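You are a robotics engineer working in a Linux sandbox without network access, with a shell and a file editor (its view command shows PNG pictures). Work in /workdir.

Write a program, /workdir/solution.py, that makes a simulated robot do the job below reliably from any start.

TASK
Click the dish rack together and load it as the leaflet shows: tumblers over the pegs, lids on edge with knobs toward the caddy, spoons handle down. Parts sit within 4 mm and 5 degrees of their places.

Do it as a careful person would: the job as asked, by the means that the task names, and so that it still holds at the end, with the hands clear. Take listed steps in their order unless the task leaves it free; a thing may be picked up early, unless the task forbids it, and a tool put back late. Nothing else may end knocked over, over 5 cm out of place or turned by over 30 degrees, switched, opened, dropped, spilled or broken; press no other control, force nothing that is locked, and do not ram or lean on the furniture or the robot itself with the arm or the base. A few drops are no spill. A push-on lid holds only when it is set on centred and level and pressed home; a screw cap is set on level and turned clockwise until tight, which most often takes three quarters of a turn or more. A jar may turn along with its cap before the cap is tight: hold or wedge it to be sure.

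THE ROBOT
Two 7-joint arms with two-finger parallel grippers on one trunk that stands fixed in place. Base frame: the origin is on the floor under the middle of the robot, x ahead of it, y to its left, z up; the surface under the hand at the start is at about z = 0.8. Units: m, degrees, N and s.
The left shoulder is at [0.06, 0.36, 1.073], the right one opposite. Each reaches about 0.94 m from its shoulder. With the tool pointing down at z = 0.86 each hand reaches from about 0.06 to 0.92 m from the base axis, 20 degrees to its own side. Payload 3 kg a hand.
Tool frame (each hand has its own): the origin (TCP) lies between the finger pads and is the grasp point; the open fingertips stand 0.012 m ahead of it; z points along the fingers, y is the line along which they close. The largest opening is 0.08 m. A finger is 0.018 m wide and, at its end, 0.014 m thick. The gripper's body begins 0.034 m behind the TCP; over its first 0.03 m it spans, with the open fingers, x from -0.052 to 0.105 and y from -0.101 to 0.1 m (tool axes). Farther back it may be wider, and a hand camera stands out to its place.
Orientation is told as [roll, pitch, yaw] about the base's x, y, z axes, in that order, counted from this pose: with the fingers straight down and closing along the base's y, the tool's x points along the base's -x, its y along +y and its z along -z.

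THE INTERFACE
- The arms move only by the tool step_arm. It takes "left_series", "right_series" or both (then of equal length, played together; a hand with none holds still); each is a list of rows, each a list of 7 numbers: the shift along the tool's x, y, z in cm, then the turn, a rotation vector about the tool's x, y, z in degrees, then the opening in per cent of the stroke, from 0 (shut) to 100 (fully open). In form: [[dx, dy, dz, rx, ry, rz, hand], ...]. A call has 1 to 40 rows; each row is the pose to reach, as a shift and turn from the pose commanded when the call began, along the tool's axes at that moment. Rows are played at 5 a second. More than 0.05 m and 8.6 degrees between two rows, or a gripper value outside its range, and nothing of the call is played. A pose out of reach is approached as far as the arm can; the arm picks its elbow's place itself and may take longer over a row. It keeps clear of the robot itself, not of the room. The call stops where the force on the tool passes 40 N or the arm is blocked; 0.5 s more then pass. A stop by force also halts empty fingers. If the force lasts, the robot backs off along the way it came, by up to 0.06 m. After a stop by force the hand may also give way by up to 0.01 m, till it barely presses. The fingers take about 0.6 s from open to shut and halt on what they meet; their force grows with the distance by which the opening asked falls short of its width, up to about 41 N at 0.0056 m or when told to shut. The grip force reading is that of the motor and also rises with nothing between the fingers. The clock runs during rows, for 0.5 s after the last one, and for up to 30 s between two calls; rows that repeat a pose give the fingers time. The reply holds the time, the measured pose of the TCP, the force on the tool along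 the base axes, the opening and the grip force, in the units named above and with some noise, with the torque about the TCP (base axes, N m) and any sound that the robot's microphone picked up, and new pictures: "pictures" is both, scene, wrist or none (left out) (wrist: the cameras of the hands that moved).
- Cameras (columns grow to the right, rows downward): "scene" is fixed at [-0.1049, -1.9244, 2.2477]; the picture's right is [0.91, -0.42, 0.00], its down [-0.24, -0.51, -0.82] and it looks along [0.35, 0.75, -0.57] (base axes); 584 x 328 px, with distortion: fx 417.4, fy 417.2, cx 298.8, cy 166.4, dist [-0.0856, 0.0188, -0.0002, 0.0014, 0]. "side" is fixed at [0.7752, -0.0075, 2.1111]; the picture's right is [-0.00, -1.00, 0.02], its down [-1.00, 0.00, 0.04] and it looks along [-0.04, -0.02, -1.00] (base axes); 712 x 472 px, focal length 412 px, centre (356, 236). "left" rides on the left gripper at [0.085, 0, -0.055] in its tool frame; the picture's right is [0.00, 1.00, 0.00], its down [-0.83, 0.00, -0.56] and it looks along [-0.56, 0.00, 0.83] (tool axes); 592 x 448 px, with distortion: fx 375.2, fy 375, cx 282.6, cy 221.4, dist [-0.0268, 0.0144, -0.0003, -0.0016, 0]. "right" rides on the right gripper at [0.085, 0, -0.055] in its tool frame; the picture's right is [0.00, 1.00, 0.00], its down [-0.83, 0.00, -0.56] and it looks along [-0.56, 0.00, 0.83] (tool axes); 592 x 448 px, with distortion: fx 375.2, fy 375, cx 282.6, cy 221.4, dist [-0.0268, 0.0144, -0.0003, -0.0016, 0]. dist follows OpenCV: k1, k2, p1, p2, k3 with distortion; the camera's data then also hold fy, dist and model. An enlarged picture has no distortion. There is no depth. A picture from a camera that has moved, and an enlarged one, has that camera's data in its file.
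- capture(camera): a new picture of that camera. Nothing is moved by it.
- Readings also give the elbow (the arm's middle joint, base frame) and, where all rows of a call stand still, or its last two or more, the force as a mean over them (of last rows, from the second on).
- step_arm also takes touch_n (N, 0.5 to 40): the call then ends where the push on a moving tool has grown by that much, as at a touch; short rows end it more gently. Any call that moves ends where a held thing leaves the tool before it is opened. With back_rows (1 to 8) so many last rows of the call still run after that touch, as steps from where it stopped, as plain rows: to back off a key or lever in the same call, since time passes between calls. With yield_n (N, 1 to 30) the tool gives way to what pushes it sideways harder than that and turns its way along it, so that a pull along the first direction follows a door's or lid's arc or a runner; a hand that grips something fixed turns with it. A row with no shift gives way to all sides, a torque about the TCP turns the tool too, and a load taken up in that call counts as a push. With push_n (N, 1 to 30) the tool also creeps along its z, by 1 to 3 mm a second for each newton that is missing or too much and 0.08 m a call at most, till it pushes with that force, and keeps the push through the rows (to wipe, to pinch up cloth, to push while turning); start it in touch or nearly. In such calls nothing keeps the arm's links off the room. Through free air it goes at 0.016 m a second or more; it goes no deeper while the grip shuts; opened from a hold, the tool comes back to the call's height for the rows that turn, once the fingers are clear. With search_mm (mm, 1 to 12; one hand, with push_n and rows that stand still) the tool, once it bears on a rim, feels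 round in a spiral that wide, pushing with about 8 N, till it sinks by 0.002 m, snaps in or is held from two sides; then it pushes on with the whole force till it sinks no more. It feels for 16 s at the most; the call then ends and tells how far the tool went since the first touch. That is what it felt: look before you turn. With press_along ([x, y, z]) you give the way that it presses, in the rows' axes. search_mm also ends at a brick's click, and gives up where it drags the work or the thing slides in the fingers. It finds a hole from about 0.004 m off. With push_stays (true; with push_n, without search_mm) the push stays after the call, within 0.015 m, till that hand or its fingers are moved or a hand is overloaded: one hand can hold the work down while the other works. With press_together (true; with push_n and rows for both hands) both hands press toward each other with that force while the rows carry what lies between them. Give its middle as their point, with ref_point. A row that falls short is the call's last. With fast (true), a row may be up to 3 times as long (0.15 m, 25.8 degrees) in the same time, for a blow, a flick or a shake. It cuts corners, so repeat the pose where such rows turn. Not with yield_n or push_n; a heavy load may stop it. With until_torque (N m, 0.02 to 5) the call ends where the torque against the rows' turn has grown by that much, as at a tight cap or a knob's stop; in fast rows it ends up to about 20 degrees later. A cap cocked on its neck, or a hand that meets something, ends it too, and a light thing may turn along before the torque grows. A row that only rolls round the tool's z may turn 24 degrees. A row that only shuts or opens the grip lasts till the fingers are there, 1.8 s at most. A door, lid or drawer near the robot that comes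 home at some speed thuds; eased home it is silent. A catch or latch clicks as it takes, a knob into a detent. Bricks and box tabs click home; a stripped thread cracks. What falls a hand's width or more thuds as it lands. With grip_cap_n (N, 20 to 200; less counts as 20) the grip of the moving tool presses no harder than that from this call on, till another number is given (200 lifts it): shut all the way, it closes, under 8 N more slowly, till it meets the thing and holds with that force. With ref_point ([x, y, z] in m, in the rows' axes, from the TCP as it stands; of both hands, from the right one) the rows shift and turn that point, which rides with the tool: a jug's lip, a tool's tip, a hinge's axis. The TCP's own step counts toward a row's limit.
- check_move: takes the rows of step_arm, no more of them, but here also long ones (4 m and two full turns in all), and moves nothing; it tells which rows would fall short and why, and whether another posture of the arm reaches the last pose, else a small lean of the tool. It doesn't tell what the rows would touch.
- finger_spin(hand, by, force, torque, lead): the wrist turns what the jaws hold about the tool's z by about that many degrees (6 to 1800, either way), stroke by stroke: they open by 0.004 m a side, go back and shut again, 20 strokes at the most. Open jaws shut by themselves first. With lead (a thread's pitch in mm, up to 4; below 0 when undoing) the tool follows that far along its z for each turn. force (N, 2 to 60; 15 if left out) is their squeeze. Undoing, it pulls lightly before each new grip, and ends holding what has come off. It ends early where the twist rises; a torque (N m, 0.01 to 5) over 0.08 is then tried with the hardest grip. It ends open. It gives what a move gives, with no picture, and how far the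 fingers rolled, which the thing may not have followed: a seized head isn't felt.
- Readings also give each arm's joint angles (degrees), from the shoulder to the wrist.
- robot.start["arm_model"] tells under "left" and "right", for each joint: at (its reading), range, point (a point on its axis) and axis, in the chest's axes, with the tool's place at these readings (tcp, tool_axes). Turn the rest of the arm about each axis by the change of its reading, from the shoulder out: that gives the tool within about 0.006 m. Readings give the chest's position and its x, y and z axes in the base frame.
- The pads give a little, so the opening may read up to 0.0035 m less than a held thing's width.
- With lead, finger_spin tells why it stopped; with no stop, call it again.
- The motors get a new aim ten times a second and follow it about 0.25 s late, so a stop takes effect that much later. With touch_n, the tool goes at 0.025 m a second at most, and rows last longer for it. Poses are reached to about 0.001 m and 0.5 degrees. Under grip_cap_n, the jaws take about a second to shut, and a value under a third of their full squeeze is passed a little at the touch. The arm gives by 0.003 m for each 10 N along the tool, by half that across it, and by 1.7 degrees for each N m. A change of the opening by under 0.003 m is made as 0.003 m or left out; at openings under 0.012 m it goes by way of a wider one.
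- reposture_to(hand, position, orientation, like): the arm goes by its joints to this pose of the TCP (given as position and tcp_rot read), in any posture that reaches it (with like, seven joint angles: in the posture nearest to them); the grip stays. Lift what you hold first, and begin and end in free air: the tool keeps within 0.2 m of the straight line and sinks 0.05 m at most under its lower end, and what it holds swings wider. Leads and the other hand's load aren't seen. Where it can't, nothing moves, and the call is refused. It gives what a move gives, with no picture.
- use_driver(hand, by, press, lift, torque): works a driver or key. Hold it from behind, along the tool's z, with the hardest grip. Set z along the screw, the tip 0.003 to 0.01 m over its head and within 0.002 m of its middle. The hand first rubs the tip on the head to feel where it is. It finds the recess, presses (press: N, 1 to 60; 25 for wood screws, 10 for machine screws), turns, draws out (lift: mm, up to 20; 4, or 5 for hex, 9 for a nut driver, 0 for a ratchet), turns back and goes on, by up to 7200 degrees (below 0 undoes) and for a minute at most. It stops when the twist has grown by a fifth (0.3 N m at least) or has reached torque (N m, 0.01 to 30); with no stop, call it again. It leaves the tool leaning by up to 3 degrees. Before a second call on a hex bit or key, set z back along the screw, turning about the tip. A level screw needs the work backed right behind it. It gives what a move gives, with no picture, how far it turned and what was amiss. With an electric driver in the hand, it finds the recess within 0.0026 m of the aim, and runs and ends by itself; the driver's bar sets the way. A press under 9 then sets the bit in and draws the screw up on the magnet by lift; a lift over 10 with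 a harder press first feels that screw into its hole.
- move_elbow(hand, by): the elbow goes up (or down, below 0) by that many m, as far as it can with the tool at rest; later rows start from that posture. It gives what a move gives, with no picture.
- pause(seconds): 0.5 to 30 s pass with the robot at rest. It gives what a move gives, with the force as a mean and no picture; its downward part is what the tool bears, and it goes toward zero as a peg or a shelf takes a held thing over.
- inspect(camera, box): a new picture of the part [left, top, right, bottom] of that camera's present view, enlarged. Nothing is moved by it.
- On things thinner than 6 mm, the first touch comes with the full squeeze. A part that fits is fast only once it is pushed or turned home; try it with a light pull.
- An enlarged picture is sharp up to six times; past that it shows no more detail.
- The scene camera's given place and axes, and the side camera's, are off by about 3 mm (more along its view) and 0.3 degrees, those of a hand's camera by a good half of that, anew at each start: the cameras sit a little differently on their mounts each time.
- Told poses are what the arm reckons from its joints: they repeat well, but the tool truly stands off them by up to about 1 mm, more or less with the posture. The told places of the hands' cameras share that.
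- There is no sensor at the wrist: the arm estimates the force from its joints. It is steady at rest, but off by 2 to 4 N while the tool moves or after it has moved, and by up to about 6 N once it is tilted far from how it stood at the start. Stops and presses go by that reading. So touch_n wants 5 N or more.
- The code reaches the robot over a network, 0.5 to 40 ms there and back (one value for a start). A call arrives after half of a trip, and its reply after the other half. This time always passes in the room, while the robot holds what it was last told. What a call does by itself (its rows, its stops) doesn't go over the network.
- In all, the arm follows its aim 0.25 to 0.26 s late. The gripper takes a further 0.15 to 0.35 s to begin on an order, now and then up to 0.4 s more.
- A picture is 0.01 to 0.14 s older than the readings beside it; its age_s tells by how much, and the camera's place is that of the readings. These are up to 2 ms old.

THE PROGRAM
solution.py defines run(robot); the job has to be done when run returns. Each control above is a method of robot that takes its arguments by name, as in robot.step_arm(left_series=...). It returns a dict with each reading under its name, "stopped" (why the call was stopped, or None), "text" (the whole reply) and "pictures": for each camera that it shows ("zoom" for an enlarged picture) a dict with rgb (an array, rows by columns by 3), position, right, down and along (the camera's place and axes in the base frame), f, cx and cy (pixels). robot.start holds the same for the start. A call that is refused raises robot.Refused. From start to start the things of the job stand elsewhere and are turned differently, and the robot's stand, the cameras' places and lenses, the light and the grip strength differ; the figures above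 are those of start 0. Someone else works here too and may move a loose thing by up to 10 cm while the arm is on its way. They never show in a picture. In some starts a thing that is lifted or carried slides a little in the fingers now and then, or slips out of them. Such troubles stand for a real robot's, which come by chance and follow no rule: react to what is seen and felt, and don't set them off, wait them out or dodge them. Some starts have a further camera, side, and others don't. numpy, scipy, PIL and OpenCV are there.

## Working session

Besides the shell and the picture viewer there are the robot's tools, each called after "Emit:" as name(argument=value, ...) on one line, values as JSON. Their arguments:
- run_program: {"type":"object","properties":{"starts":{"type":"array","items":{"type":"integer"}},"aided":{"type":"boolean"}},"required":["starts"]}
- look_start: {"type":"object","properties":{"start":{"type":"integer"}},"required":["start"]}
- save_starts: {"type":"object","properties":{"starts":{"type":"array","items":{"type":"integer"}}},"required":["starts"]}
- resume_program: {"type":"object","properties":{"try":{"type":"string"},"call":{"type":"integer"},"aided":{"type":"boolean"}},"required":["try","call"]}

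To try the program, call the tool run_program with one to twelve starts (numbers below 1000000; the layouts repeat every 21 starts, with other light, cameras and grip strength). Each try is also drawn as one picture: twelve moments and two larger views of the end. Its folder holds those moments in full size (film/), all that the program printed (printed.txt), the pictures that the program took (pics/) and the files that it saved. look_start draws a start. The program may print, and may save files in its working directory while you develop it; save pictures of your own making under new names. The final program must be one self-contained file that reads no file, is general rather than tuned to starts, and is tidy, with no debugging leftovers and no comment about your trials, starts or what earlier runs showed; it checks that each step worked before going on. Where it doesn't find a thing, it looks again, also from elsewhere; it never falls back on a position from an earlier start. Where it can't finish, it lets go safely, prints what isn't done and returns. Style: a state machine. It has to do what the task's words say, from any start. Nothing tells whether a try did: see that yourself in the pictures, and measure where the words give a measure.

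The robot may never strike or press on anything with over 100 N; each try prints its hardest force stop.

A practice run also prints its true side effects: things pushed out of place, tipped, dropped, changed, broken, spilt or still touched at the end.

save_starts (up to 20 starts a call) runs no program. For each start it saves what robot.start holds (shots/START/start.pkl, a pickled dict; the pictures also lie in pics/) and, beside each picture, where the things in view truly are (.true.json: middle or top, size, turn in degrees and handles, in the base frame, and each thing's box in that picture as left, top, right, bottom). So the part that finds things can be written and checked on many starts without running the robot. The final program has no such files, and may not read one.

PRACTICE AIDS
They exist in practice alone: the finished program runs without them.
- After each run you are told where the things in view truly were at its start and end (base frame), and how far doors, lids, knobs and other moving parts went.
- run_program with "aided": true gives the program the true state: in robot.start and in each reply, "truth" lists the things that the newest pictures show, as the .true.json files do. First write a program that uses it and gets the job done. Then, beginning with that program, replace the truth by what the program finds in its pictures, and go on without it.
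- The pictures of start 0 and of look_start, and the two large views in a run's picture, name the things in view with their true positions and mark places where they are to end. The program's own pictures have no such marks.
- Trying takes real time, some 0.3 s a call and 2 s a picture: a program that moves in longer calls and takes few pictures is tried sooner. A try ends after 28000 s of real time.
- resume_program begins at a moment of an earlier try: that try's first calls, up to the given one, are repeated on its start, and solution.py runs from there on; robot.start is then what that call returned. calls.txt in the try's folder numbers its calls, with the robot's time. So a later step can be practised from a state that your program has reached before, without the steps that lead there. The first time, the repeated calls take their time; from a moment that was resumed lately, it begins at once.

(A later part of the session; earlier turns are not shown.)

Emit:
run_program(starts=[318,319,320,321,322,323,324,325,326,327,328,329])

```text
start 318: the program ran to its end; ended at 889 s after 585 calls; force stops 0; side effects: none; picture: runs/045_start318/film.png
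truly, at the start (base frame, m): rack base middle [0.797, -0.098, 0.829], turned -163.0 degrees; small tumbler middle [0.467, -0.405, 0.844], turned -91.0 degrees; small tumbler middle [0.464, -0.51, 0.844], turned -91.0 degrees; small tumbler middle [0.461, -0.615, 0.844], turned -91.0 degrees; small tumbler middle [0.562, -0.408, 0.844], turned -91.0 degrees; small tumbler middle [0.559, -0.513, 0.844], turned -91.0 degrees; small tumbler middle [0.556, -0.618, 0.844], turned -91.0 degrees; rack basket middle [0.726, 0.358, 0.837], turned 177.0 degrees; large washed lid middle [0.856, -0.43, 0.823], turned -91.0 degrees; large washed lid middle [0.851, -0.615, 0.823], turned -91.0 degrees; small washed lid middle [0.686, -0.431, 0.823], turned -91.0 degrees; small washed lid middle [0.682, -0.596, 0.823], turned -91.0 degrees; spoon caddy middle [0.517, 0.431, 0.842], turned -63.0 degrees; red-handled spoon middle [0.5, 0.044, 0.805], turned 92.0 degrees; red-handled spoon middle [0.526, -0.021, 0.805], turned 100.0 degrees; red-handled spoon middle [0.516, -0.099, 0.805], turned 99.0 degrees
truly, at the end (base frame, m): rack base middle [0.76, -0.101, 0.829], turned 180.0 degrees; small tumbler middle [0.808, -0.101, 0.854], turned -2.0 degrees; small tumbler middle [0.712, -0.001, 0.854], turned -77.0 degrees; small tumbler middle [0.712, -0.2, 0.854], turned 13.0 degrees; small tumbler middle [0.808, 0.0, 0.854], turned -152.0 degrees; small tumbler middle [0.808, -0.201, 0.854], turned -17.0 degrees; small tumbler middle [0.712, -0.102, 0.854], turned -76.0 degrees; rack basket middle [0.759, -0.1, 0.979], turned -180.0 degrees; large washed lid middle [0.759, 0.024, 1.04], turned -180.0 degrees; large washed lid middle [0.759, -0.046, 1.04], turned 180.0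 degrees; small washed lid middle [0.76, -0.115, 1.023], turned 179.0 degrees; small washed lid middle [0.76, -0.185, 1.023], turned 179.0 degrees; spoon caddy middle [0.761, -0.257, 1.003], turned -180.0 degrees; red-handled spoon middle [0.682, -0.256, 1.045], turned -179.0 degrees; red-handled spoon middle [0.721, -0.256, 1.045], turned -179.0 degrees; red-handled spoon middle [0.76, -0.255, 1.045], turned -179.0 degrees
The rack is clicked together and loaded.

start 319: the program ran to its end; ended at 891 s after 582 calls; force stops 0; side effects: none; picture: runs/045_start319/film.png
truly, at the start (base frame, m): rack base middle [0.736, -0.169, 0.829], turned -175.0 degrees; small tumbler middle [0.477, -0.473, 0.844], turned -89.0 degrees; small tumbler middle [0.48, -0.578, 0.844], turned -89.0 degrees; small tumbler middle [0.482, -0.683, 0.844], turned -89.0 degrees; small tumbler middle [0.572, -0.471, 0.844], turned -89.0 degrees; small tumbler middle [0.575, -0.576, 0.844], turned -89.0 degrees; small tumbler middle [0.577, -0.681, 0.844], turned -89.0 degrees; rack basket middle [0.919, 0.285, 0.837], turned -25.0 degrees; large washed lid middle [0.867, -0.48, 0.823], turned -89.0 degrees; large washed lid middle [0.872, -0.665, 0.823], turned -89.0 degrees; small washed lid middle [0.698, -0.489, 0.823], turned -89.0 degrees; small washed lid middle [0.712, -0.685, 0.823], turned 84.0 degrees; spoon caddy middle [0.537, 0.394, 0.842], turned -158.0 degrees; red-handled spoon middle [0.496, -0.016, 0.805], turned 103.0 degrees; red-handled spoon middle [0.507, -0.089, 0.805], turned 91.0 degrees; red-handled spoon middle [0.499, -0.152, 0.805], turned 83.0 degrees
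truly, at the end (base frame, m): rack base middle [0.76, -0.109, 0.829], turned -180.0 degrees; small tumbler middle [0.809, -0.109, 0.854], turned 2.0 degrees; small tumbler middle [0.712, -0.009, 0.854], turned -74.0 degrees; small tumbler middle [0.714, -0.211, 0.854], turned -59.0 degrees; small tumbler middle [0.809, -0.009, 0.854], turned -150.0 degrees; small tumbler middle [0.808, -0.209, 0.854], turned -118.0 degrees; small tumbler middle [0.713, -0.108, 0.854], turned -59.0 degrees; rack basket middle [0.761, -0.11, 0.979], turned -180.0 degrees; large washed lid middle [0.76, 0.014, 1.04], turned 180.0 degrees; large washed lid middle [0.761, -0.056, 1.04], turned 179.0 degrees; small washed lid middle [0.761, -0.125, 1.023], turned 180.0 degrees; small washed lid middle [0.761, -0.195, 1.023], turned -4.0 degrees; spoon caddy middle [0.76, -0.266, 1.003], turned 180.0 degrees; red-handled spoon middle [0.678, -0.263, 1.045], turned 180.0 degrees; red-handled spoon middle [0.719, -0.266, 1.045], turned -180.0 degrees; red-handled spoon middle [0.759, -0.265, 1.045], turned 179.0 degrees
The rack is clicked together and loaded.

start 320: the program ran to its end; ended at 934 s after 615 calls; force stops 0; side effects: none; picture: runs/045_start320/film.png
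truly, at the start (base frame, m): rack base middle [0.813, -0.056, 0.829], turned -79.0 degrees; small tumbler middle [0.463, -0.438, 0.844], turned -87.0 degrees; small tumbler middle [0.468, -0.543, 0.844], turned -87.0 degrees; small tumbler middle [0.474, -0.648, 0.844], turned -87.0 degrees; small tumbler middle [0.557, -0.433, 0.844], turned -87.0 degrees; small tumbler middle [0.563, -0.538, 0.844], turned -87.0 degrees; small tumbler middle [0.568, -0.643, 0.844], turned -87.0 degrees; rack basket middle [0.944, 0.343, 0.837], turned -57.0 degrees; large washed lid middle [0.848, -0.325, 0.822], turned 7.0 degrees; large washed lid middle [0.867, -0.662, 0.823], turned -171.0 degrees; small washed lid middle [0.683, -0.447, 0.823], turned -87.0 degrees; small washed lid middle [0.675, -0.626, 0.823], turned -175.0 degrees; spoon caddy middle [0.494, 0.451, 0.842], turned 52.0 degrees; red-handled spoon middle [0.495, 0.025, 0.805], turned 98.0 degrees; red-handled spoon middle [0.52, -0.048, 0.805], turned 94.0 degrees; red-handled spoon middle [0.507, -0.115, 0.805], turned 88.0 degrees
truly, at the end (base frame, m): rack base middle [0.761, -0.048, 0.829], turned 0.0 degrees; small tumbler middle [0.809, -0.048, 0.854], turned 16.0 degrees; small tumbler middle [0.712, 0.052, 0.854], turned -74.0 degrees; small tumbler middle [0.713, -0.15, 0.854], turned 20.0 degrees; small tumbler middle [0.809, 0.052, 0.854], turned -163.0 degrees; small tumbler middle [0.81, -0.148, 0.854], turned -12.0 degrees; small tumbler middle [0.713, -0.049, 0.854], turned -58.0 degrees; rack basket middle [0.762, -0.049, 0.979], turned -180.0 degrees; large washed lid middle [0.761, 0.075, 1.04], turned 167.0 degrees; large washed lid middle [0.762, 0.005, 1.04], turned -179.0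 degrees; small washed lid middle [0.762, -0.064, 1.023], turned 175.0 degrees; small washed lid middle [0.762, -0.134, 1.023], turned -180.0 degrees; spoon caddy middle [0.765, -0.204, 1.003], turned 0.0 degrees; red-handled spoon middle [0.683, -0.205, 1.045], turned -179.0 degrees; red-handled spoon middle [0.726, -0.204, 1.045], turned -179.0 degrees; red-handled spoon middle [0.765, -0.195, 1.045], turned -180.0 degrees
approach: the small lid is no longer where it was
The rack is clicked together and loaded.

start 321: the program ran to its end; ended at 933 s after 598 calls; force stops 0; side effects: none; picture: runs/045_start321/film.png
truly, at the start (base frame, m): rack base middle [0.884, -0.117, 0.829], turned 109.0 degrees; small tumbler middle [0.457, -0.474, 0.844], turned -91.0 degrees; small tumbler middle [0.455, -0.579, 0.844], turned -91.0 degrees; small tumbler middle [0.453, -0.684, 0.844], turned -91.0 degrees; small tumbler middle [0.552, -0.476, 0.844], turned -91.0 degrees; small tumbler middle [0.55, -0.581, 0.844], turned -91.0 degrees; small tumbler middle [0.548, -0.686, 0.844], turned -91.0 degrees; rack basket middle [0.906, 0.239, 0.837], turned 75.0 degrees; large washed lid middle [0.846, -0.497, 0.823], turned -91.0 degrees; large washed lid middle [0.856, -0.677, 0.823], turned 84.0 degrees; small washed lid middle [0.676, -0.499, 0.823], turned -91.0 degrees; small washed lid middle [0.656, -0.692, 0.823], turned -94.0 degrees; spoon caddy middle [0.527, 0.317, 0.842], turned 164.0 degrees; red-handled spoon middle [0.538, -0.071, 0.805], turned 94.0 degrees; red-handled spoon middle [0.547, -0.143, 0.805], turned 85.0 degrees; red-handled spoon middle [0.509, -0.21, 0.805], turned 89.0 degrees
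truly, at the end (base frame, m): rack base middle [0.76, -0.11, 0.829], turned 0.0 degrees; small tumbler middle [0.808, -0.11, 0.854], turned 14.0 degrees; small tumbler middle [0.712, -0.009, 0.854], turned -75.0 degrees; small tumbler middle [0.71, -0.21, 0.854], turned 28.0 degrees; small tumbler middle [0.808, -0.011, 0.854], turned -152.0 degrees; small tumbler middle [0.807, -0.21, 0.854], turned -121.0 degrees; small tumbler middle [0.713, -0.109, 0.854], turned -61.0 degrees; rack basket middle [0.761, -0.11, 0.979], turned 180.0 degrees; large washed lid middle [0.761, 0.014, 1.04], turned 180.0 degrees; large washed lid middle [0.761, -0.056, 1.04], turned -1.0 degrees; small washed lid middle [0.761, -0.125, 1.023], turned 177.0 degrees; small washed lid middle [0.761, -0.195, 1.023], turned 171.0 degrees; spoon caddy middle [0.76, -0.266, 1.003], turned 180.0 degrees; red-handled spoon middle [0.68, -0.264, 1.045], turned 179.0 degrees; red-handled spoon middle [0.799, -0.265, 1.045], turned 179.0 degrees; red-handled spoon middle [0.76, -0.266, 1.045], turned 180.0 degrees
The rack is clicked together and loaded.

start 322: the program ran to its end; ended at 1185 s after 712 calls; force stops 0; side effects: none; picture: runs/045_start322/film.png
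truly, at the start (base frame, m): rack base middle [0.881, -0.051, 0.829], turned 87.0 degrees; small tumbler middle [0.469, -0.415, 0.844], turned -88.0 degrees; small tumbler middle [0.473, -0.52, 0.844], turned -88.0 degrees; small tumbler middle [0.477, -0.625, 0.844], turned -88.0 degrees; small tumbler middle [0.564, -0.411, 0.844], turned -88.0 degrees; small tumbler middle [0.568, -0.516, 0.844], turned -88.0 degrees; small tumbler middle [0.572, -0.621, 0.844], turned -88.0 degrees; rack basket middle [0.844, 0.265, 0.837], turned 104.0 degrees; large washed lid middle [0.86, -0.415, 0.823], turned -88.0 degrees; large washed lid middle [0.867, -0.6, 0.823], turned -88.0 degrees; small washed lid middle [0.69, -0.427, 0.823], turned -88.0 degrees; small washed lid middle [0.696, -0.592, 0.823], turned -88.0 degrees; spoon caddy middle [0.506, 0.419, 0.842], turned -63.0 degrees; red-handled spoon middle [0.512, 0.03, 0.805], turned 90.0 degrees; red-handled spoon middle [0.52, -0.027, 0.805], turned 84.0 degrees; red-handled spoon middle [0.543, -0.098, 0.805], turned 100.0 degrees
truly, at the end (base frame, m): rack base middle [0.771, -0.092, 0.829], turned 8.0 degrees; small tumbler middle [0.806, 0.015, 0.854], turned 174.0 degrees; small tumbler middle [0.832, -0.183, 0.854], turned -9.0 degrees; small tumbler middle [0.724, -0.099, 0.854], turned -81.0 degrees; small tumbler middle [0.737, -0.197, 0.854], turned -155.0 degrees; small tumbler middle [0.819, -0.085, 0.854], turned 7.0 degrees; small tumbler middle [0.71, 0.001, 0.854], turned -34.0 degrees; rack basket middle [0.771, -0.091, 0.979], turned -173.0 degrees; large washed lid middle [0.755, 0.031, 1.039], turned -173.0 degrees; large washed lid middle [0.764, -0.038, 1.04], turned -174.0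 degrees; small washed lid middle [0.773, -0.107, 1.023], turned -176.0 degrees; small washed lid middle [0.782, -0.176, 1.023], turned -176.0 degrees; spoon caddy middle [0.791, -0.246, 1.003], turned -173.0 degrees; red-handled spoon middle [0.711, -0.254, 1.045], turned -173.0 degrees; red-handled spoon middle [0.751, -0.25, 1.045], turned -173.0 degrees; red-handled spoon middle [0.789, -0.244, 1.045], turned -173.0 degrees
carry: the panel has left the hand
grasp: the tumbler has left the hand
The rack is clicked together and loaded.

start 323: the program ran to its end; ended at 950 s after 582 calls; force stops 0; side effects: none; picture: runs/045_start323/film.png
truly, at the start (base frame, m): rack base middle [0.726, -0.098, 0.829], turned -180.0 degrees; small tumbler middle [0.466, -0.378, 0.844], turned -92.0 degrees; small tumbler middle [0.463, -0.483, 0.844], turned -92.0 degrees; small tumbler middle [0.46, -0.588, 0.844], turned -92.0 degrees; small tumbler middle [0.561, -0.38, 0.844], turned -92.0 degrees; small tumbler middle [0.558, -0.485, 0.844], turned -92.0 degrees; small tumbler middle [0.555, -0.59, 0.844], turned -92.0 degrees; rack basket middle [0.814, 0.363, 0.837], turned 162.0 degrees; large washed lid middle [0.855, -0.404, 0.823], turned -92.0 degrees; large washed lid middle [0.85, -0.589, 0.823], turned -92.0 degrees; small washed lid middle [0.697, -0.37, 0.823], turned -7.0 degrees; small washed lid middle [0.68, -0.569, 0.823], turned -92.0 degrees; spoon caddy middle [0.565, 0.466, 0.842], turned -66.0 degrees; red-handled spoon middle [0.509, 0.036, 0.805], turned 82.0 degrees; red-handled spoon middle [0.509, -0.032, 0.805], turned 94.0 degrees; red-handled spoon middle [0.504, -0.105, 0.805], turned 93.0 degrees
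truly, at the end (base frame, m): rack base middle [0.76, -0.089, 0.829], turned -180.0 degrees; small tumbler middle [0.809, -0.089, 0.854], turned -1.0 degrees; small tumbler middle [0.713, 0.012, 0.854], turned -95.0 degrees; small tumbler middle [0.713, -0.188, 0.854], turned 14.0 degrees; small tumbler middle [0.808, 0.011, 0.854], turned -152.0 degrees; small tumbler middle [0.809, -0.188, 0.854], turned -16.0 degrees; small tumbler middle [0.713, -0.089, 0.854], turned -77.0 degrees; rack basket middle [0.761, -0.088, 0.979], turned -180.0 degrees; large washed lid middle [0.761, 0.036, 1.04], turned -179.0 degrees; large washed lid middle [0.76, -0.034, 1.04], turned 179.0 degrees; small washed lid middle [0.761, -0.103, 1.023], turned 179.0 degrees; small washed lid middle [0.761, -0.173, 1.023], turned 178.0 degrees; spoon caddy middle [0.762, -0.244, 1.003], turned -179.0 degrees; red-handled spoon middle [0.682, -0.244, 1.045], turned -179.0 degrees; red-handled spoon middle [0.721, -0.236, 1.045], turned -179.0 degrees; red-handled spoon middle [0.762, -0.242, 1.045], turned -179.0 degrees
The rack is clicked together and loaded.

start 324: the program ran to its end; ended at 960 s after 590 calls; force stops 0; side effects: none; picture: runs/045_start324/film.png
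truly, at the start (base frame, m): rack base middle [0.801, -0.079, 0.829], turned 174.0 degrees; small tumbler middle [0.472, -0.402, 0.844], turned -88.0 degrees; small tumbler middle [0.474, -0.507, 0.844], turned -88.0 degrees; small tumbler middle [0.477, -0.612, 0.844], turned -88.0 degrees; small tumbler middle [0.567, -0.4, 0.844], turned -88.0 degrees; small tumbler middle [0.569, -0.505, 0.844], turned -88.0 degrees; small tumbler middle [0.572, -0.61, 0.844], turned -88.0 degrees; rack basket middle [0.89, 0.345, 0.837], turned -179.0 degrees; large washed lid middle [0.862, -0.407, 0.823], turned -88.0 degrees; large washed lid middle [0.869, -0.666, 0.823], turned -179.0 degrees; small washed lid middle [0.692, -0.381, 0.823], turned -178.0 degrees; small washed lid middle [0.696, -0.581, 0.823], turned -88.0 degrees; spoon caddy middle [0.593, 0.481, 0.842], turned -138.0 degrees; red-handled spoon middle [0.562, 0.023, 0.805], turned 82.0 degrees; red-handled spoon middle [0.52, -0.039, 0.805], turned 88.0 degrees; red-handled spoon middle [0.491, -0.099, 0.805], turned 86.0 degrees
truly, at the end (base frame, m): rack base middle [0.771, -0.088, 0.829], turned 176.0 degrees; small tumbler middle [0.819, -0.092, 0.854], turned 13.0 degrees; small tumbler middle [0.731, 0.016, 0.854], turned -78.0 degrees; small tumbler middle [0.715, -0.186, 0.854], turned 15.0 degrees; small tumbler middle [0.826, 0.009, 0.854], turned -167.0 degrees; small tumbler middle [0.812, -0.19, 0.854], turned -17.0 degrees; small tumbler middle [0.723, -0.085, 0.854], turned -78.0 degrees; rack basket middle [0.771, -0.089, 0.979], turned 176.0 degrees; large washed lid middle [0.779, 0.035, 1.04], turned 176.0 degrees; large washed lid middle [0.775, -0.035, 1.04], turned 178.0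 degrees; small washed lid middle [0.77, -0.104, 1.023], turned -7.0 degrees; small washed lid middle [0.766, -0.173, 1.023], turned 172.0 degrees; spoon caddy middle [0.761, -0.245, 1.003], turned 176.0 degrees; red-handled spoon middle [0.681, -0.237, 1.045], turned 176.0 degrees; red-handled spoon middle [0.72, -0.24, 1.045], turned 177.0 degrees; red-handled spoon middle [0.761, -0.243, 1.045], turned 177.0 degrees
The rack is clicked together and loaded.

start 325: the program ran to its end; ended at 884 s after 567 calls; force stops 0; side effects: none; picture: runs/045_start325/film.png
truly, at the start (base frame, m): rack base middle [0.833, -0.039, 0.829], turned -104.0 degrees; small tumbler middle [0.45, -0.441, 0.844], turned -90.0 degrees; small tumbler middle [0.451, -0.546, 0.844], turned -90.0 degrees; small tumbler middle [0.452, -0.651, 0.844], turned -90.0 degrees; small tumbler middle [0.545, -0.44, 0.844], turned -90.0 degrees; small tumbler middle [0.546, -0.545, 0.844], turned -90.0 degrees; small tumbler middle [0.547, -0.65, 0.844], turned -90.0 degrees; rack basket middle [0.845, 0.35, 0.837], turned -176.0 degrees; large washed lid middle [0.86, -0.335, 0.822], turned -86.0 degrees; large washed lid middle [0.842, -0.637, 0.823], turned -90.0 degrees; small washed lid middle [0.7, -0.362, 0.823], turned 1.0 degrees; small washed lid middle [0.672, -0.624, 0.823], turned -90.0 degrees; spoon caddy middle [0.543, 0.402, 0.842], turned 81.0 degrees; red-handled spoon middle [0.509, 0.029, 0.805], turned 94.0 degrees; red-handled spoon middle [0.523, -0.045, 0.805], turned 95.0 degrees; red-handled spoon middle [0.525, -0.11, 0.805], turned 84.0 degrees
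truly, at the end (base frame, m): rack base middle [0.761, -0.062, 0.829], turned -176.0 degrees; small tumbler middle [0.809, -0.058, 0.854], turned 17.0 degrees; small tumbler middle [0.705, 0.035, 0.854], turned -70.0 degrees; small tumbler middle [0.72, -0.165, 0.854], turned 33.0 degrees; small tumbler middle [0.802, 0.042, 0.854], turned -161.0 degrees; small tumbler middle [0.816, -0.158, 0.854], turned 3.0 degrees; small tumbler middle [0.712, -0.065, 0.854], turned -56.0 degrees; rack basket middle [0.761, -0.061, 0.979], turned -176.0 degrees; large washed lid middle [0.753, 0.063, 1.04], turned -175.0 degrees; large washed lid middle [0.757, -0.007, 1.04], turned -177.0 degrees; small washed lid middle [0.762, -0.076, 1.023], turned -178.0 degrees; small washed lid middle [0.767, -0.146, 1.023], turned -179.0 degrees; spoon caddy middle [0.771, -0.216, 1.003], turned 4.0 degrees; red-handled spoon middle [0.694, -0.23, 1.045], turned -176.0 degrees; red-handled spoon middle [0.732, -0.218, 1.045], turned -175.0 degrees; red-handled spoon middle [0.811, -0.205, 1.045], turned -176.0 degrees
The rack is clicked together and loaded.

start 326: the program ran to its end; ended at 1462 s after 873 calls; force stops 0; side effects: none; picture: runs/045_start326/film.png
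truly, at the start (base frame, m): rack base middle [0.785, -0.135, 0.829], turned -172.0 degrees; small tumbler middle [0.47, -0.467, 0.844], turned -88.0 degrees; small tumbler middle [0.473, -0.572, 0.844], turned -88.0 degrees; small tumbler middle [0.477, -0.677, 0.844], turned -88.0 degrees; small tumbler middle [0.565, -0.464, 0.844], turned -88.0 degrees; small tumbler middle [0.568, -0.569, 0.844], turned -88.0 degrees; small tumbler middle [0.572, -0.674, 0.844], turned -88.0 degrees; rack basket middle [0.899, 0.313, 0.837], turned -84.0 degrees; large washed lid middle [0.86, -0.469, 0.823], turned -88.0 degrees; large washed lid middle [0.866, -0.654, 0.823], turned -88.0 degrees; small washed lid middle [0.687, -0.45, 0.823], turned 70.0 degrees; small washed lid middle [0.689, -0.623, 0.823], turned -102.0 degrees; spoon caddy middle [0.576, 0.383, 0.842], turned -151.0 degrees; red-handled spoon middle [0.525, -0.017, 0.805], turned 101.0 degrees; red-handled spoon middle [0.485, -0.098, 0.805], turned 87.0 degrees; red-handled spoon middle [0.533, -0.154, 0.805], turned 89.0 degrees
truly, at the end (base frame, m): rack base middle [0.762, -0.101, 0.829], turned 180.0 degrees; small tumbler middle [0.809, -0.1, 0.854], turned 16.0 degrees; small tumbler middle [0.715, 0.001, 0.854], turned -77.0 degrees; small tumbler middle [0.713, -0.201, 0.854], turned -58.0 degrees; small tumbler middle [0.81, -0.001, 0.854], turned -149.0 degrees; small tumbler middle [0.809, -0.202, 0.854], turned -119.0 degrees; small tumbler middle [0.714, -0.099, 0.854], turned -61.0 degrees; rack basket middle [0.762, -0.1, 0.979], turned 180.0 degrees; large washed lid middle [0.762, 0.024, 1.04], turned 179.0 degrees; large washed lid middle [0.762, -0.046, 1.04], turned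 178.0 degrees; small washed lid middle [0.762, -0.115, 1.023], turned -1.0 degrees; small washed lid middle [0.762, -0.185, 1.023], turned 176.0 degrees; spoon caddy middle [0.761, -0.255, 1.003], turned 180.0 degrees; red-handled spoon middle [0.721, -0.256, 1.045], turned -180.0 degrees; red-handled spoon middle [0.76, -0.255, 1.045], turned 180.0 degrees; red-handled spoon middle [0.682, -0.255, 1.045], turned 89.0 degrees
grasp: the spoon has left the hand
choose: no arm can bring a spoon to its seat
choose: no arm can bring a spoon to its seat
choose: no arm can bring a spoon to its seat
approach: the spoon is no longer where it was
choose: no arm can bring a spoon to its seat
choose: no arm can bring a spoon to its seat
check: the spoon isn't seen where it should be
Not done: spoon 5

start 327: the program ran to its end; ended at 874 s after 562 calls; force stops 0; side effects: none; picture: runs/045_start327/film.png
truly, at the start (base frame, m): rack base middle [0.738, -0.05, 0.829], turned 180.0 degrees; small tumbler middle [0.47, -0.35, 0.844], turned -88.0 degrees; small tumbler middle [0.473, -0.455, 0.844], turned -88.0 degrees; small tumbler middle [0.476, -0.56, 0.844], turned -88.0 degrees; small tumbler middle [0.565, -0.347, 0.844], turned -88.0 degrees; small tumbler middle [0.568, -0.452, 0.844], turned -88.0 degrees; small tumbler middle [0.571, -0.557, 0.844], turned -88.0 degrees; rack basket middle [0.907, 0.381, 0.837], turned -170.0 degrees; large washed lid middle [0.861, -0.354, 0.823], turned -88.0 degrees; large washed lid middle [0.866, -0.539, 0.823], turned -88.0 degrees; small washed lid middle [0.691, -0.364, 0.823], turned -88.0 degrees; small washed lid middle [0.699, -0.605, 0.823], turned 93.0 degrees; spoon caddy middle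 [0.55, 0.454, 0.842], turned -19.0 degrees; red-handled spoon middle [0.519, 0.115, 0.805], turned 99.0 degrees; red-handled spoon middle [0.52, 0.026, 0.805], turned 84.0 degrees; red-handled spoon middle [0.496, -0.057, 0.805], turned 92.0 degrees
truly, at the end (base frame, m): rack base middle [0.76, -0.049, 0.829], turned -180.0 degrees; small tumbler middle [0.809, -0.049, 0.854], turned -27.0 degrees; small tumbler middle [0.713, 0.052, 0.854], turned -119.0 degrees; small tumbler middle [0.712, -0.148, 0.854], turned 15.0 degrees; small tumbler middle [0.808, 0.051, 0.854], turned -162.0 degrees; small tumbler middle [0.809, -0.148, 0.854], turned -14.0 degrees; small tumbler middle [0.713, -0.049, 0.854], turned -74.0 degrees; rack basket middle [0.759, -0.048, 0.979], turned -180.0 degrees; large washed lid middle [0.758, 0.076, 1.04], turned -180.0 degrees; large washed lid middle [0.759, 0.006, 1.04], turned 180.0 degrees; small washed lid middle [0.759, -0.063, 1.023], turned 179.0 degrees; small washed lid middle [0.76, -0.133, 1.023], turned -4.0 degrees; spoon caddy middle [0.762, -0.204, 1.003], turned -180.0 degrees; red-handled spoon middle [0.681, -0.196, 1.045], turned -179.0 degrees; red-handled spoon middle [0.721, -0.196, 1.045], turned -179.0 degrees; red-handled spoon middle [0.761, -0.196, 1.045], turned -180.0 degrees
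The rack is clicked together and loaded.

start 328: the program ran to its end; ended at 958 s after 623 calls; force stops 0; side effects: none; picture: runs/045_start328/film.png
truly, at the start (base frame, m): rack base middle [0.756, -0.013, 0.829], turned 6.0 degrees; small tumbler middle [0.453, -0.325, 0.844], turned -88.0 degrees; small tumbler middle [0.456, -0.43, 0.844], turned -88.0 degrees; small tumbler middle [0.459, -0.535, 0.844], turned -88.0 degrees; small tumbler middle [0.548, -0.322, 0.844], turned -88.0 degrees; small tumbler middle [0.551, -0.427, 0.844], turned -88.0 degrees; small tumbler middle [0.554, -0.532, 0.844], turned -88.0 degrees; rack basket middle [0.924, 0.425, 0.837], turned -44.0 degrees; large washed lid middle [0.843, -0.327, 0.823], turned -88.0 degrees; large washed lid middle [0.868, -0.585, 0.823], turned 180.0 degrees; small washed lid middle [0.673, -0.338, 0.823], turned -88.0 degrees; small washed lid middle [0.679, -0.503, 0.823], turned -88.0 degrees; spoon caddy middle [0.424, 0.364, 0.842], turned 93.0 degrees; red-handled spoon middle [0.522, 0.148, 0.805], turned 90.0 degrees; red-handled spoon middle [0.505, 0.091, 0.805], turned 83.0 degrees; red-handled spoon middle [0.495, 0.024, 0.805], turned 94.0 degrees
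truly, at the end (base frame, m): rack base middle [0.759, -0.03, 0.829], turned 0.0 degrees; small tumbler middle [0.808, -0.03, 0.854], turned -30.0 degrees; small tumbler middle [0.711, 0.069, 0.854], turned -2.0 degrees; small tumbler middle [0.711, -0.13, 0.854], turned 2.0 degrees; small tumbler middle [0.807, 0.07, 0.854], turned -164.0 degrees; small tumbler middle [0.808, -0.13, 0.854], turned -13.0 degrees; small tumbler middle [0.712, -0.03, 0.854], turned 16.0 degrees; rack basket middle [0.76, -0.03, 0.979], turned -180.0 degrees; large washed lid middle [0.759, 0.094, 1.04], turned 180.0 degrees; large washed lid middle [0.76, 0.024, 1.04], turned -178.0 degrees; small washed lid middle [0.759, -0.045, 1.023], turned 179.0 degrees; small washed lid middle [0.76, -0.115, 1.023], turned 177.0 degrees; spoon caddy middle [0.76, -0.186, 1.003], turned 0.0 degrees; red-handled spoon middle [0.679, -0.178, 1.045], turned -180.0 degrees; red-handled spoon middle [0.721, -0.186, 1.045], turned -179.0 degrees; red-handled spoon middle [0.76, -0.185, 1.045], turned -179.0 degrees
approach: the tumbler is no longer where it was
The rack is clicked together and loaded.

start 329: the program ran to its end; ended at 949 s after 582 calls; force stops 0; side effects: none; picture: runs/045_start329/film.png
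truly, at the start (base frame, m): rack base middle [0.807, -0.172, 0.829], turned -7.0 degrees; small tumbler middle [0.468, -0.446, 0.844], turned -91.0 degrees; small tumbler middle [0.467, -0.551, 0.844], turned -91.0 degrees; small tumbler middle [0.465, -0.656, 0.844], turned -91.0 degrees; small tumbler middle [0.563, -0.447, 0.844], turned -91.0 degrees; small tumbler middle [0.562, -0.552, 0.844], turned -91.0 degrees; small tumbler middle [0.56, -0.657, 0.844], turned -91.0 degrees; rack basket middle [0.868, 0.288, 0.837], turned -166.0 degrees; large washed lid middle [0.85, -0.49, 0.823], turned -180.0 degrees; large washed lid middle [0.856, -0.706, 0.823], turned 178.0 degrees; small washed lid middle [0.689, -0.489, 0.823], turned 93.0 degrees; small washed lid middle [0.693, -0.753, 0.823], turned -96.0 degrees; spoon caddy middle [0.547, 0.389, 0.842], turned -179.0 degrees; red-handled spoon middle [0.488, -0.022, 0.805], turned 82.0 degrees; red-handled spoon middle [0.534, -0.089, 0.805], turned 87.0 degrees; red-handled spoon middle [0.553, -0.149, 0.805], turned 94.0 degrees
truly, at the end (base frame, m): rack base middle [0.772, -0.13, 0.829], turned 0.0 degrees; small tumbler middle [0.819, -0.13, 0.854], turned -1.0 degrees; small tumbler middle [0.724, -0.031, 0.854], turned -77.0 degrees; small tumbler middle [0.724, -0.23, 0.854], turned 17.0 degrees; small tumbler middle [0.819, -0.03, 0.854], turned -151.0 degrees; small tumbler middle [0.82, -0.229, 0.854], turned -135.0 degrees; small tumbler middle [0.724, -0.13, 0.854], turned -60.0 degrees; rack basket middle [0.772, -0.131, 0.979], turned -180.0 degrees; large washed lid middle [0.772, -0.007, 1.04], turned -175.0 degrees; large washed lid middle [0.772, -0.076, 1.04], turned -179.0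 degrees; small washed lid middle [0.772, -0.147, 1.021], turned -11.0 degrees; small washed lid middle [0.772, -0.216, 1.023], turned 176.0 degrees; spoon caddy middle [0.772, -0.287, 1.003], turned 180.0 degrees; red-handled spoon middle [0.691, -0.285, 1.045], turned 180.0 degrees; red-handled spoon middle [0.732, -0.285, 1.045], turned -179.0 degrees; red-handled spoon middle [0.811, -0.285, 1.045], turned -180.0 degrees
The rack is clicked together and loaded.
```

View /workdir/runs/045_start326/film.png

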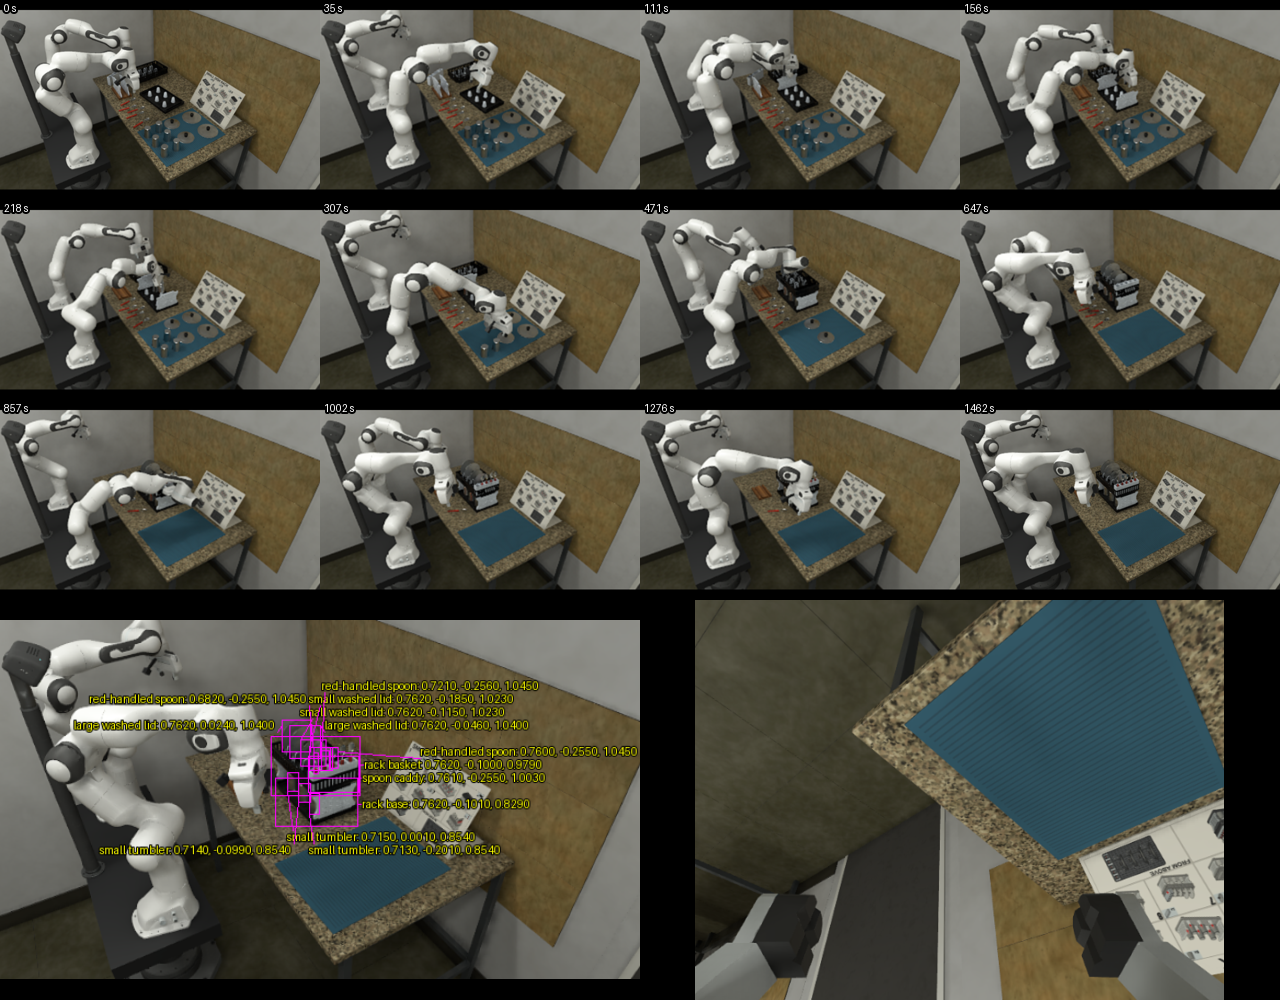

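```bash
cd /workdir; ls runs/045_start326 runs/045_start326/film; ls runs/045_start326/pics | grep png | tail -150 | tr '\n' ' '; sed -n '470,520p' runs/045_start326/calls.txt | cut -c1-220
```

```text
runs/045_start326:
calls.txt
film
film.png
pics
printed.txt
solution.py

runs/045_start326/film:
00_0s.png
01_35s.png
02_111s.png
03_156s.png
04_218s.png
05_307s.png
06_471s.png
07_647s.png
08_857s.png
09_1002s.png
10_1276s.png
11_1462s.png
496_left.png 499_left.png 504_right.png 506_right.png 508_right.png 510_right.png 512_right.png 514_right.png 516_right.png 518_right.png 523_right.png 525_right.png 535_right.png 536_left.png 538_right.png 539_left.png 545_right.png 546_left.png 552_right.png 554_right.png 564_right.png 565_left.png 567_right.png 568_left.png 574_right.png 575_left.png 582_right.png 584_right.png 594_right.png 595_left.png 597_right.png 598_left.png 604_right.png 605_left.png 612_right.png 614_right.png 627_right.png 628_left.png 630_right.png 631_left.png 637_right.png 638_left.png 645_left.png 647_left.png 649_left.png 651_left.png 653_left.png 655_left.png 657_left.png 659_left.png 664_right.png 666_right.png 669_right.png 671_right.png 673_right.png 675_right.png 679_right.png 681_right.png 687_left.png 689_left.png 691_left.png 694_left.png 696_left.png 698_left.png 700_left.png 702_left.png 707_right.png 709_right.png 711_right.png 713_right.png 715_right.png 717_right.png 719_right.png 721_right.png 728_left.png 730_left.png 732_left.png 734_left.png 736_left.png 738_left.png 740_left.png 742_left.png 747_right.png 749_right.png 751_right.png 754_right.png 756_right.png 758_right.png 760_right.png 762_right.png 768_right.png 770_left.png 773_right.png 779_left.png 781_left.png 783_left.png 785_left.png 787_left.png 789_left.png 791_left.png 793_left.png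 798_right.png 800_right.png 803_right.png 805_right.png 807_right.png 809_right.png 813_right.png 815_right.png 821_left.png 823_left.png 825_left.png 827_left.png 829_left.png 831_left.png 833_left.png 835_left.png 841_right.png 843_right.png 845_right.png 847_right.png 849_right.png 851_right.png 853_right.png 855_right.png 861_left.png 863_left.png 865_left.png 867_left.png 869_left.png 872_left.png 874_left.png 876_left.png 881_right.png 883_right.png 885_right.png 888_right.png 890_right.png 892_right.png 894_right.png 896_right.png 901_right.png 904_left.png 907_right.png 917_right.png 918_left.png 920_right.png 921_left.png 927_right.png 928_left.png 470 672.1 s capture
471 675.1 s reposture_to
472 675.1 s capture
473 677.8 s reposture_to
474 708.5 s reposture_to
475 710.8 s reposture_to
476 710.8 s capture
477 712.2 s step_arm
478 712.3 s capture
479 713.6 s step_arm
480 714.7 s step_arm
481 715.4 s step_arm
482 717.5 s step_arm
483 719.4 s reposture_to
484 721.5 s reposture_to
485 724.4 s reposture_to
486 727.7 s reposture_to
487 729.2 s reposture_to
488 729.2 s capture
489 729.2 s capture
490 730.5 s step_arm
491 730.5 s capture
492 730.6 s capture
493 731.5 s step_arm
494 735.7 s step_arm
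495 736.8 s step_arm
496 738.6 s step_arm
497 740.0 s step_arm
498 740.0 s capture
499 740.0 s capture
500 745.1 s reposture_to
501 748.4 s reposture_to
502 750.8 s reposture_to
503 753.4 s reposture_to
504 753.5 s capture
505 754.4 s step_arm
506 754.4 s capture
507 755.8 s step_arm
508 756.9 s step_arm
509 757.6 s step_arm
510 759.0 s step_arm
511 761.5 s reposture_to
512 763.6 s reposture_to
513 764.6 s reposture_to
514 767.9 s reposture_to
515 770.1 s reposture_to
516 770.1 s capture
517 770.1 s capture
518 771.2 s step_arm
519 771.3 s capture
520 771.3 s capture
```

```bash
cd /workdir; cat > dev/mont.py <<'EOF'
import sys, cv2, numpy as np
run=sys.argv[1]; ims=[]
for n in sys.argv[2:]:
    im=cv2.imread(f'/workdir/runs/{run}/pics/{n}.png'); cv2.putText(im,n,(5,20),0,0.6,(0,255,255),2); ims.append(im)
while len(ims)%3: ims.append(np.zeros_like(ims[0]))
cv2.imwrite('/workdir/v/c.png',np.vstack([np.hstack(ims[k:k+3]) for k in range(0,len(ims),3)]))
EOF
python dev/mont.py 045_start326 673_right 679_right 681_right 768_right 770_left 773_right 901_right 904_left 907_right 917_right 927_right 928_left
```

```text
(no output)
```

View /workdir/v/c.png

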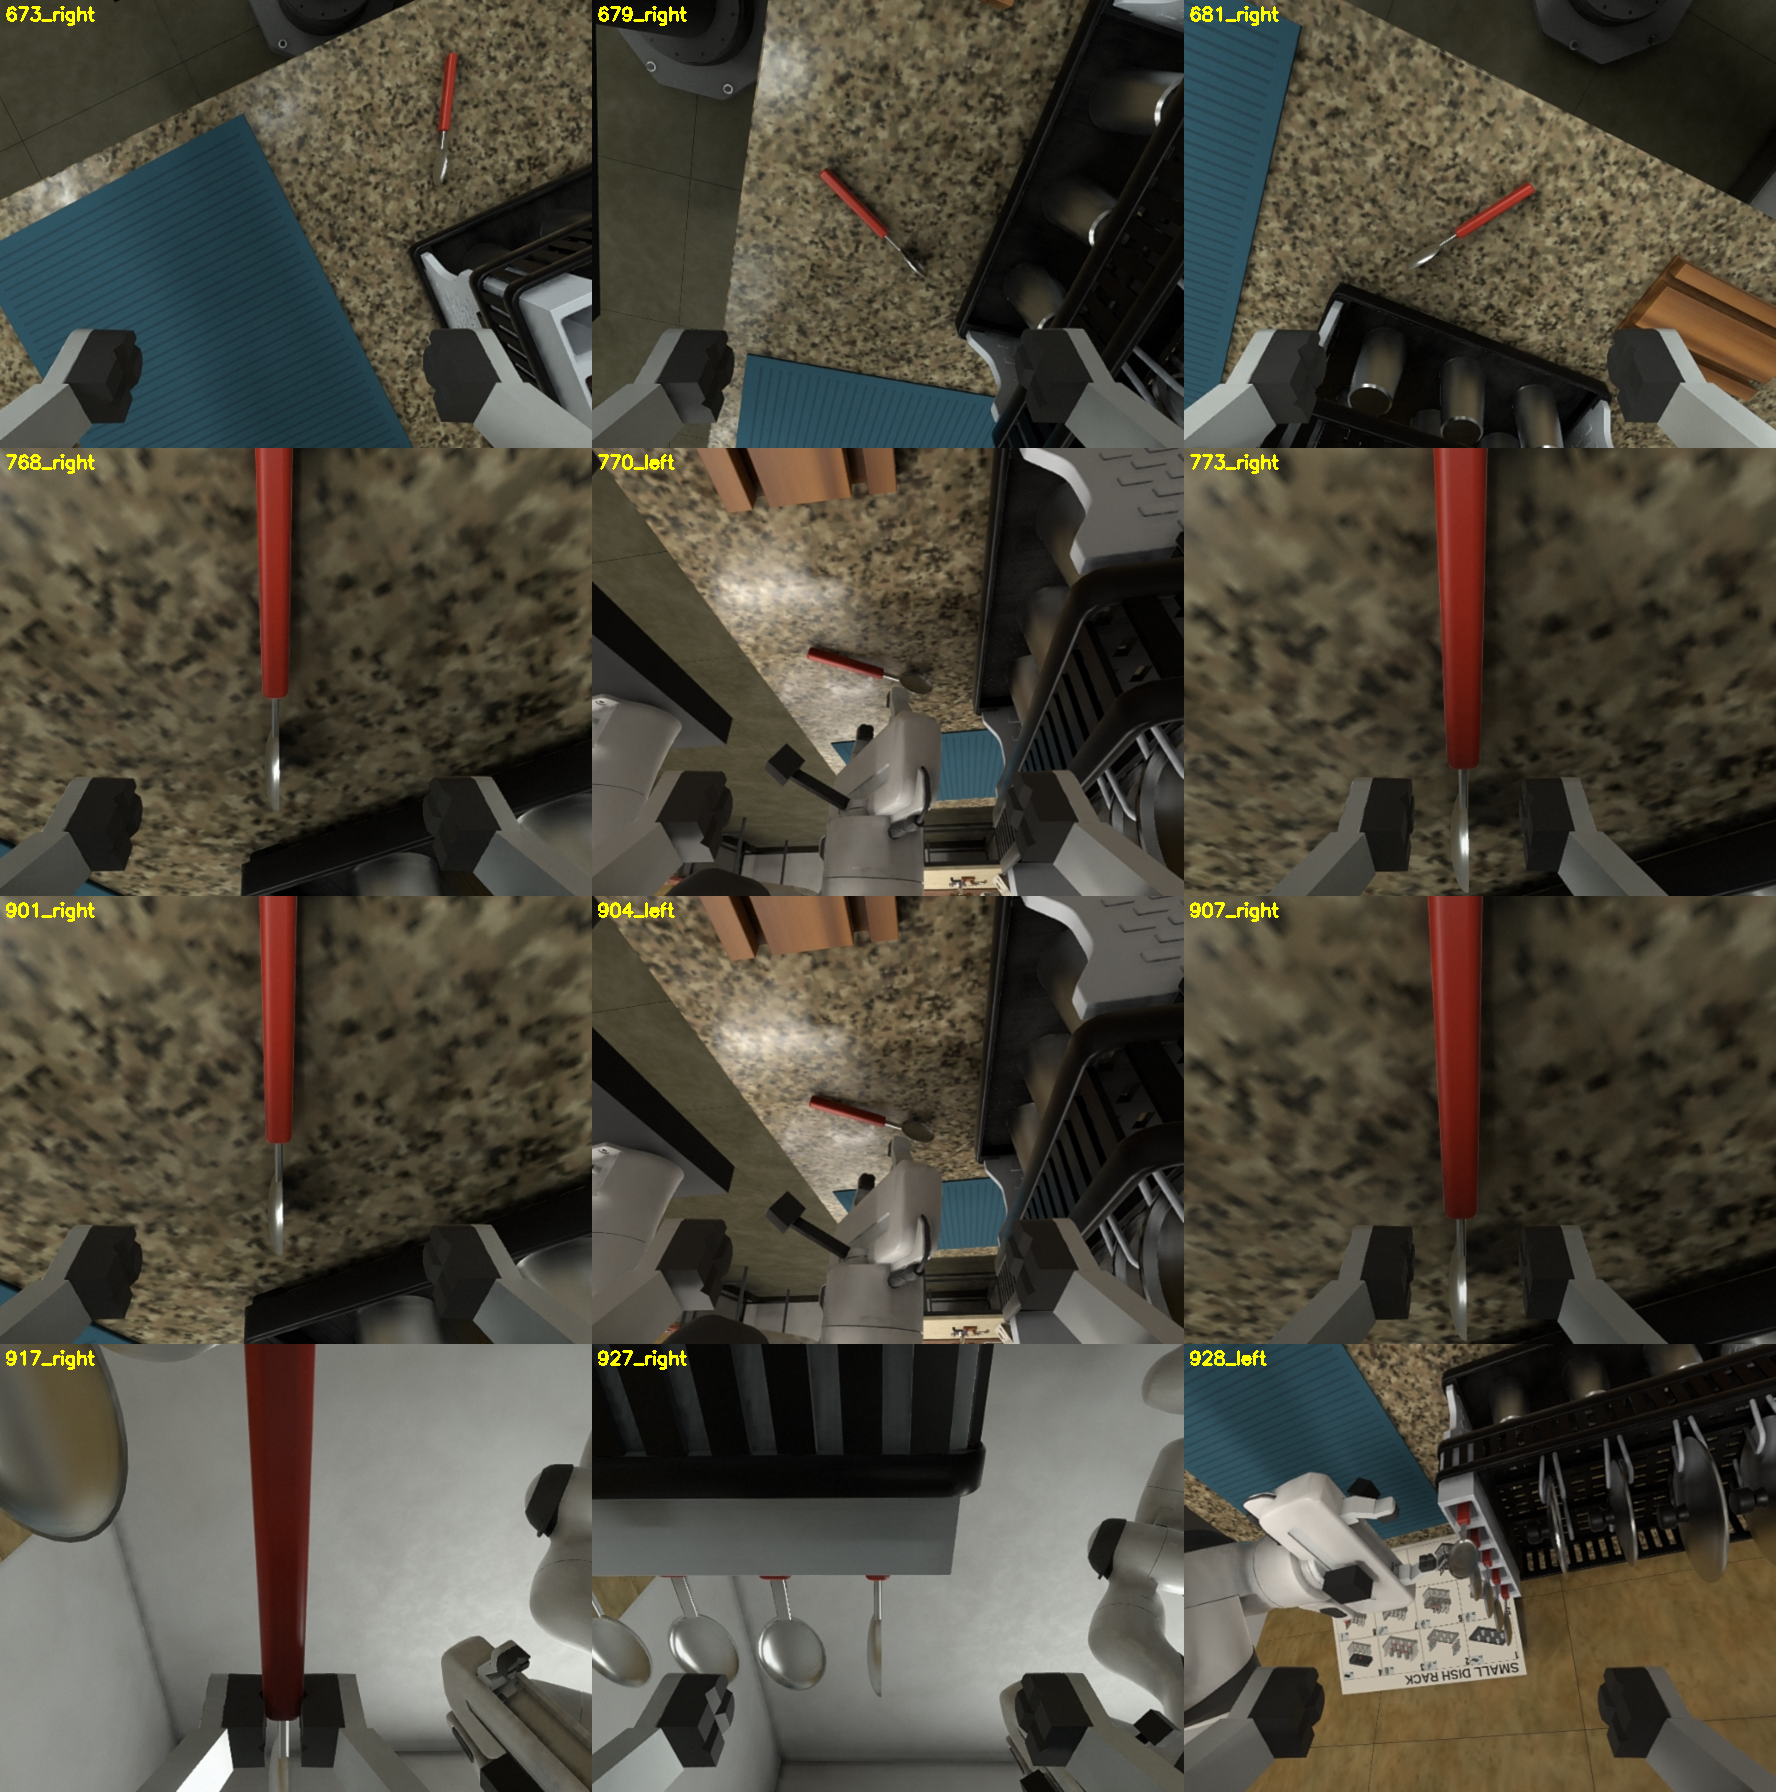

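```bash
cd /workdir; cat > dev/ends.py <<'EOF'
import sys, cv2, glob, os, numpy as np
ims=[]
for run in sorted(glob.glob(f'/workdir/runs/{sys.argv[1]}_start*')):
    names=sorted((os.path.basename(p) for p in glob.glob(run+'/pics/*_left.png')),key=lambda n:int(n.split('_')[0]))
    im=cv2.imread(run+'/pics/'+names[-1]); im=np.uint8(255*(im/255.)**0.75); cv2.putText(im,run.split('start')[1],(5,24),0,0.9,(0,255,255),2); ims.append(im)
while len(ims)%3: ims.append(np.zeros_like(ims[0]))
cv2.imwrite('/workdir/v/c.png',np.vstack([np.hstack(ims[k:k+3]) for k in range(0,len(ims),3)]))
EOF
python dev/ends.py 045
```

```text
(no output)
```

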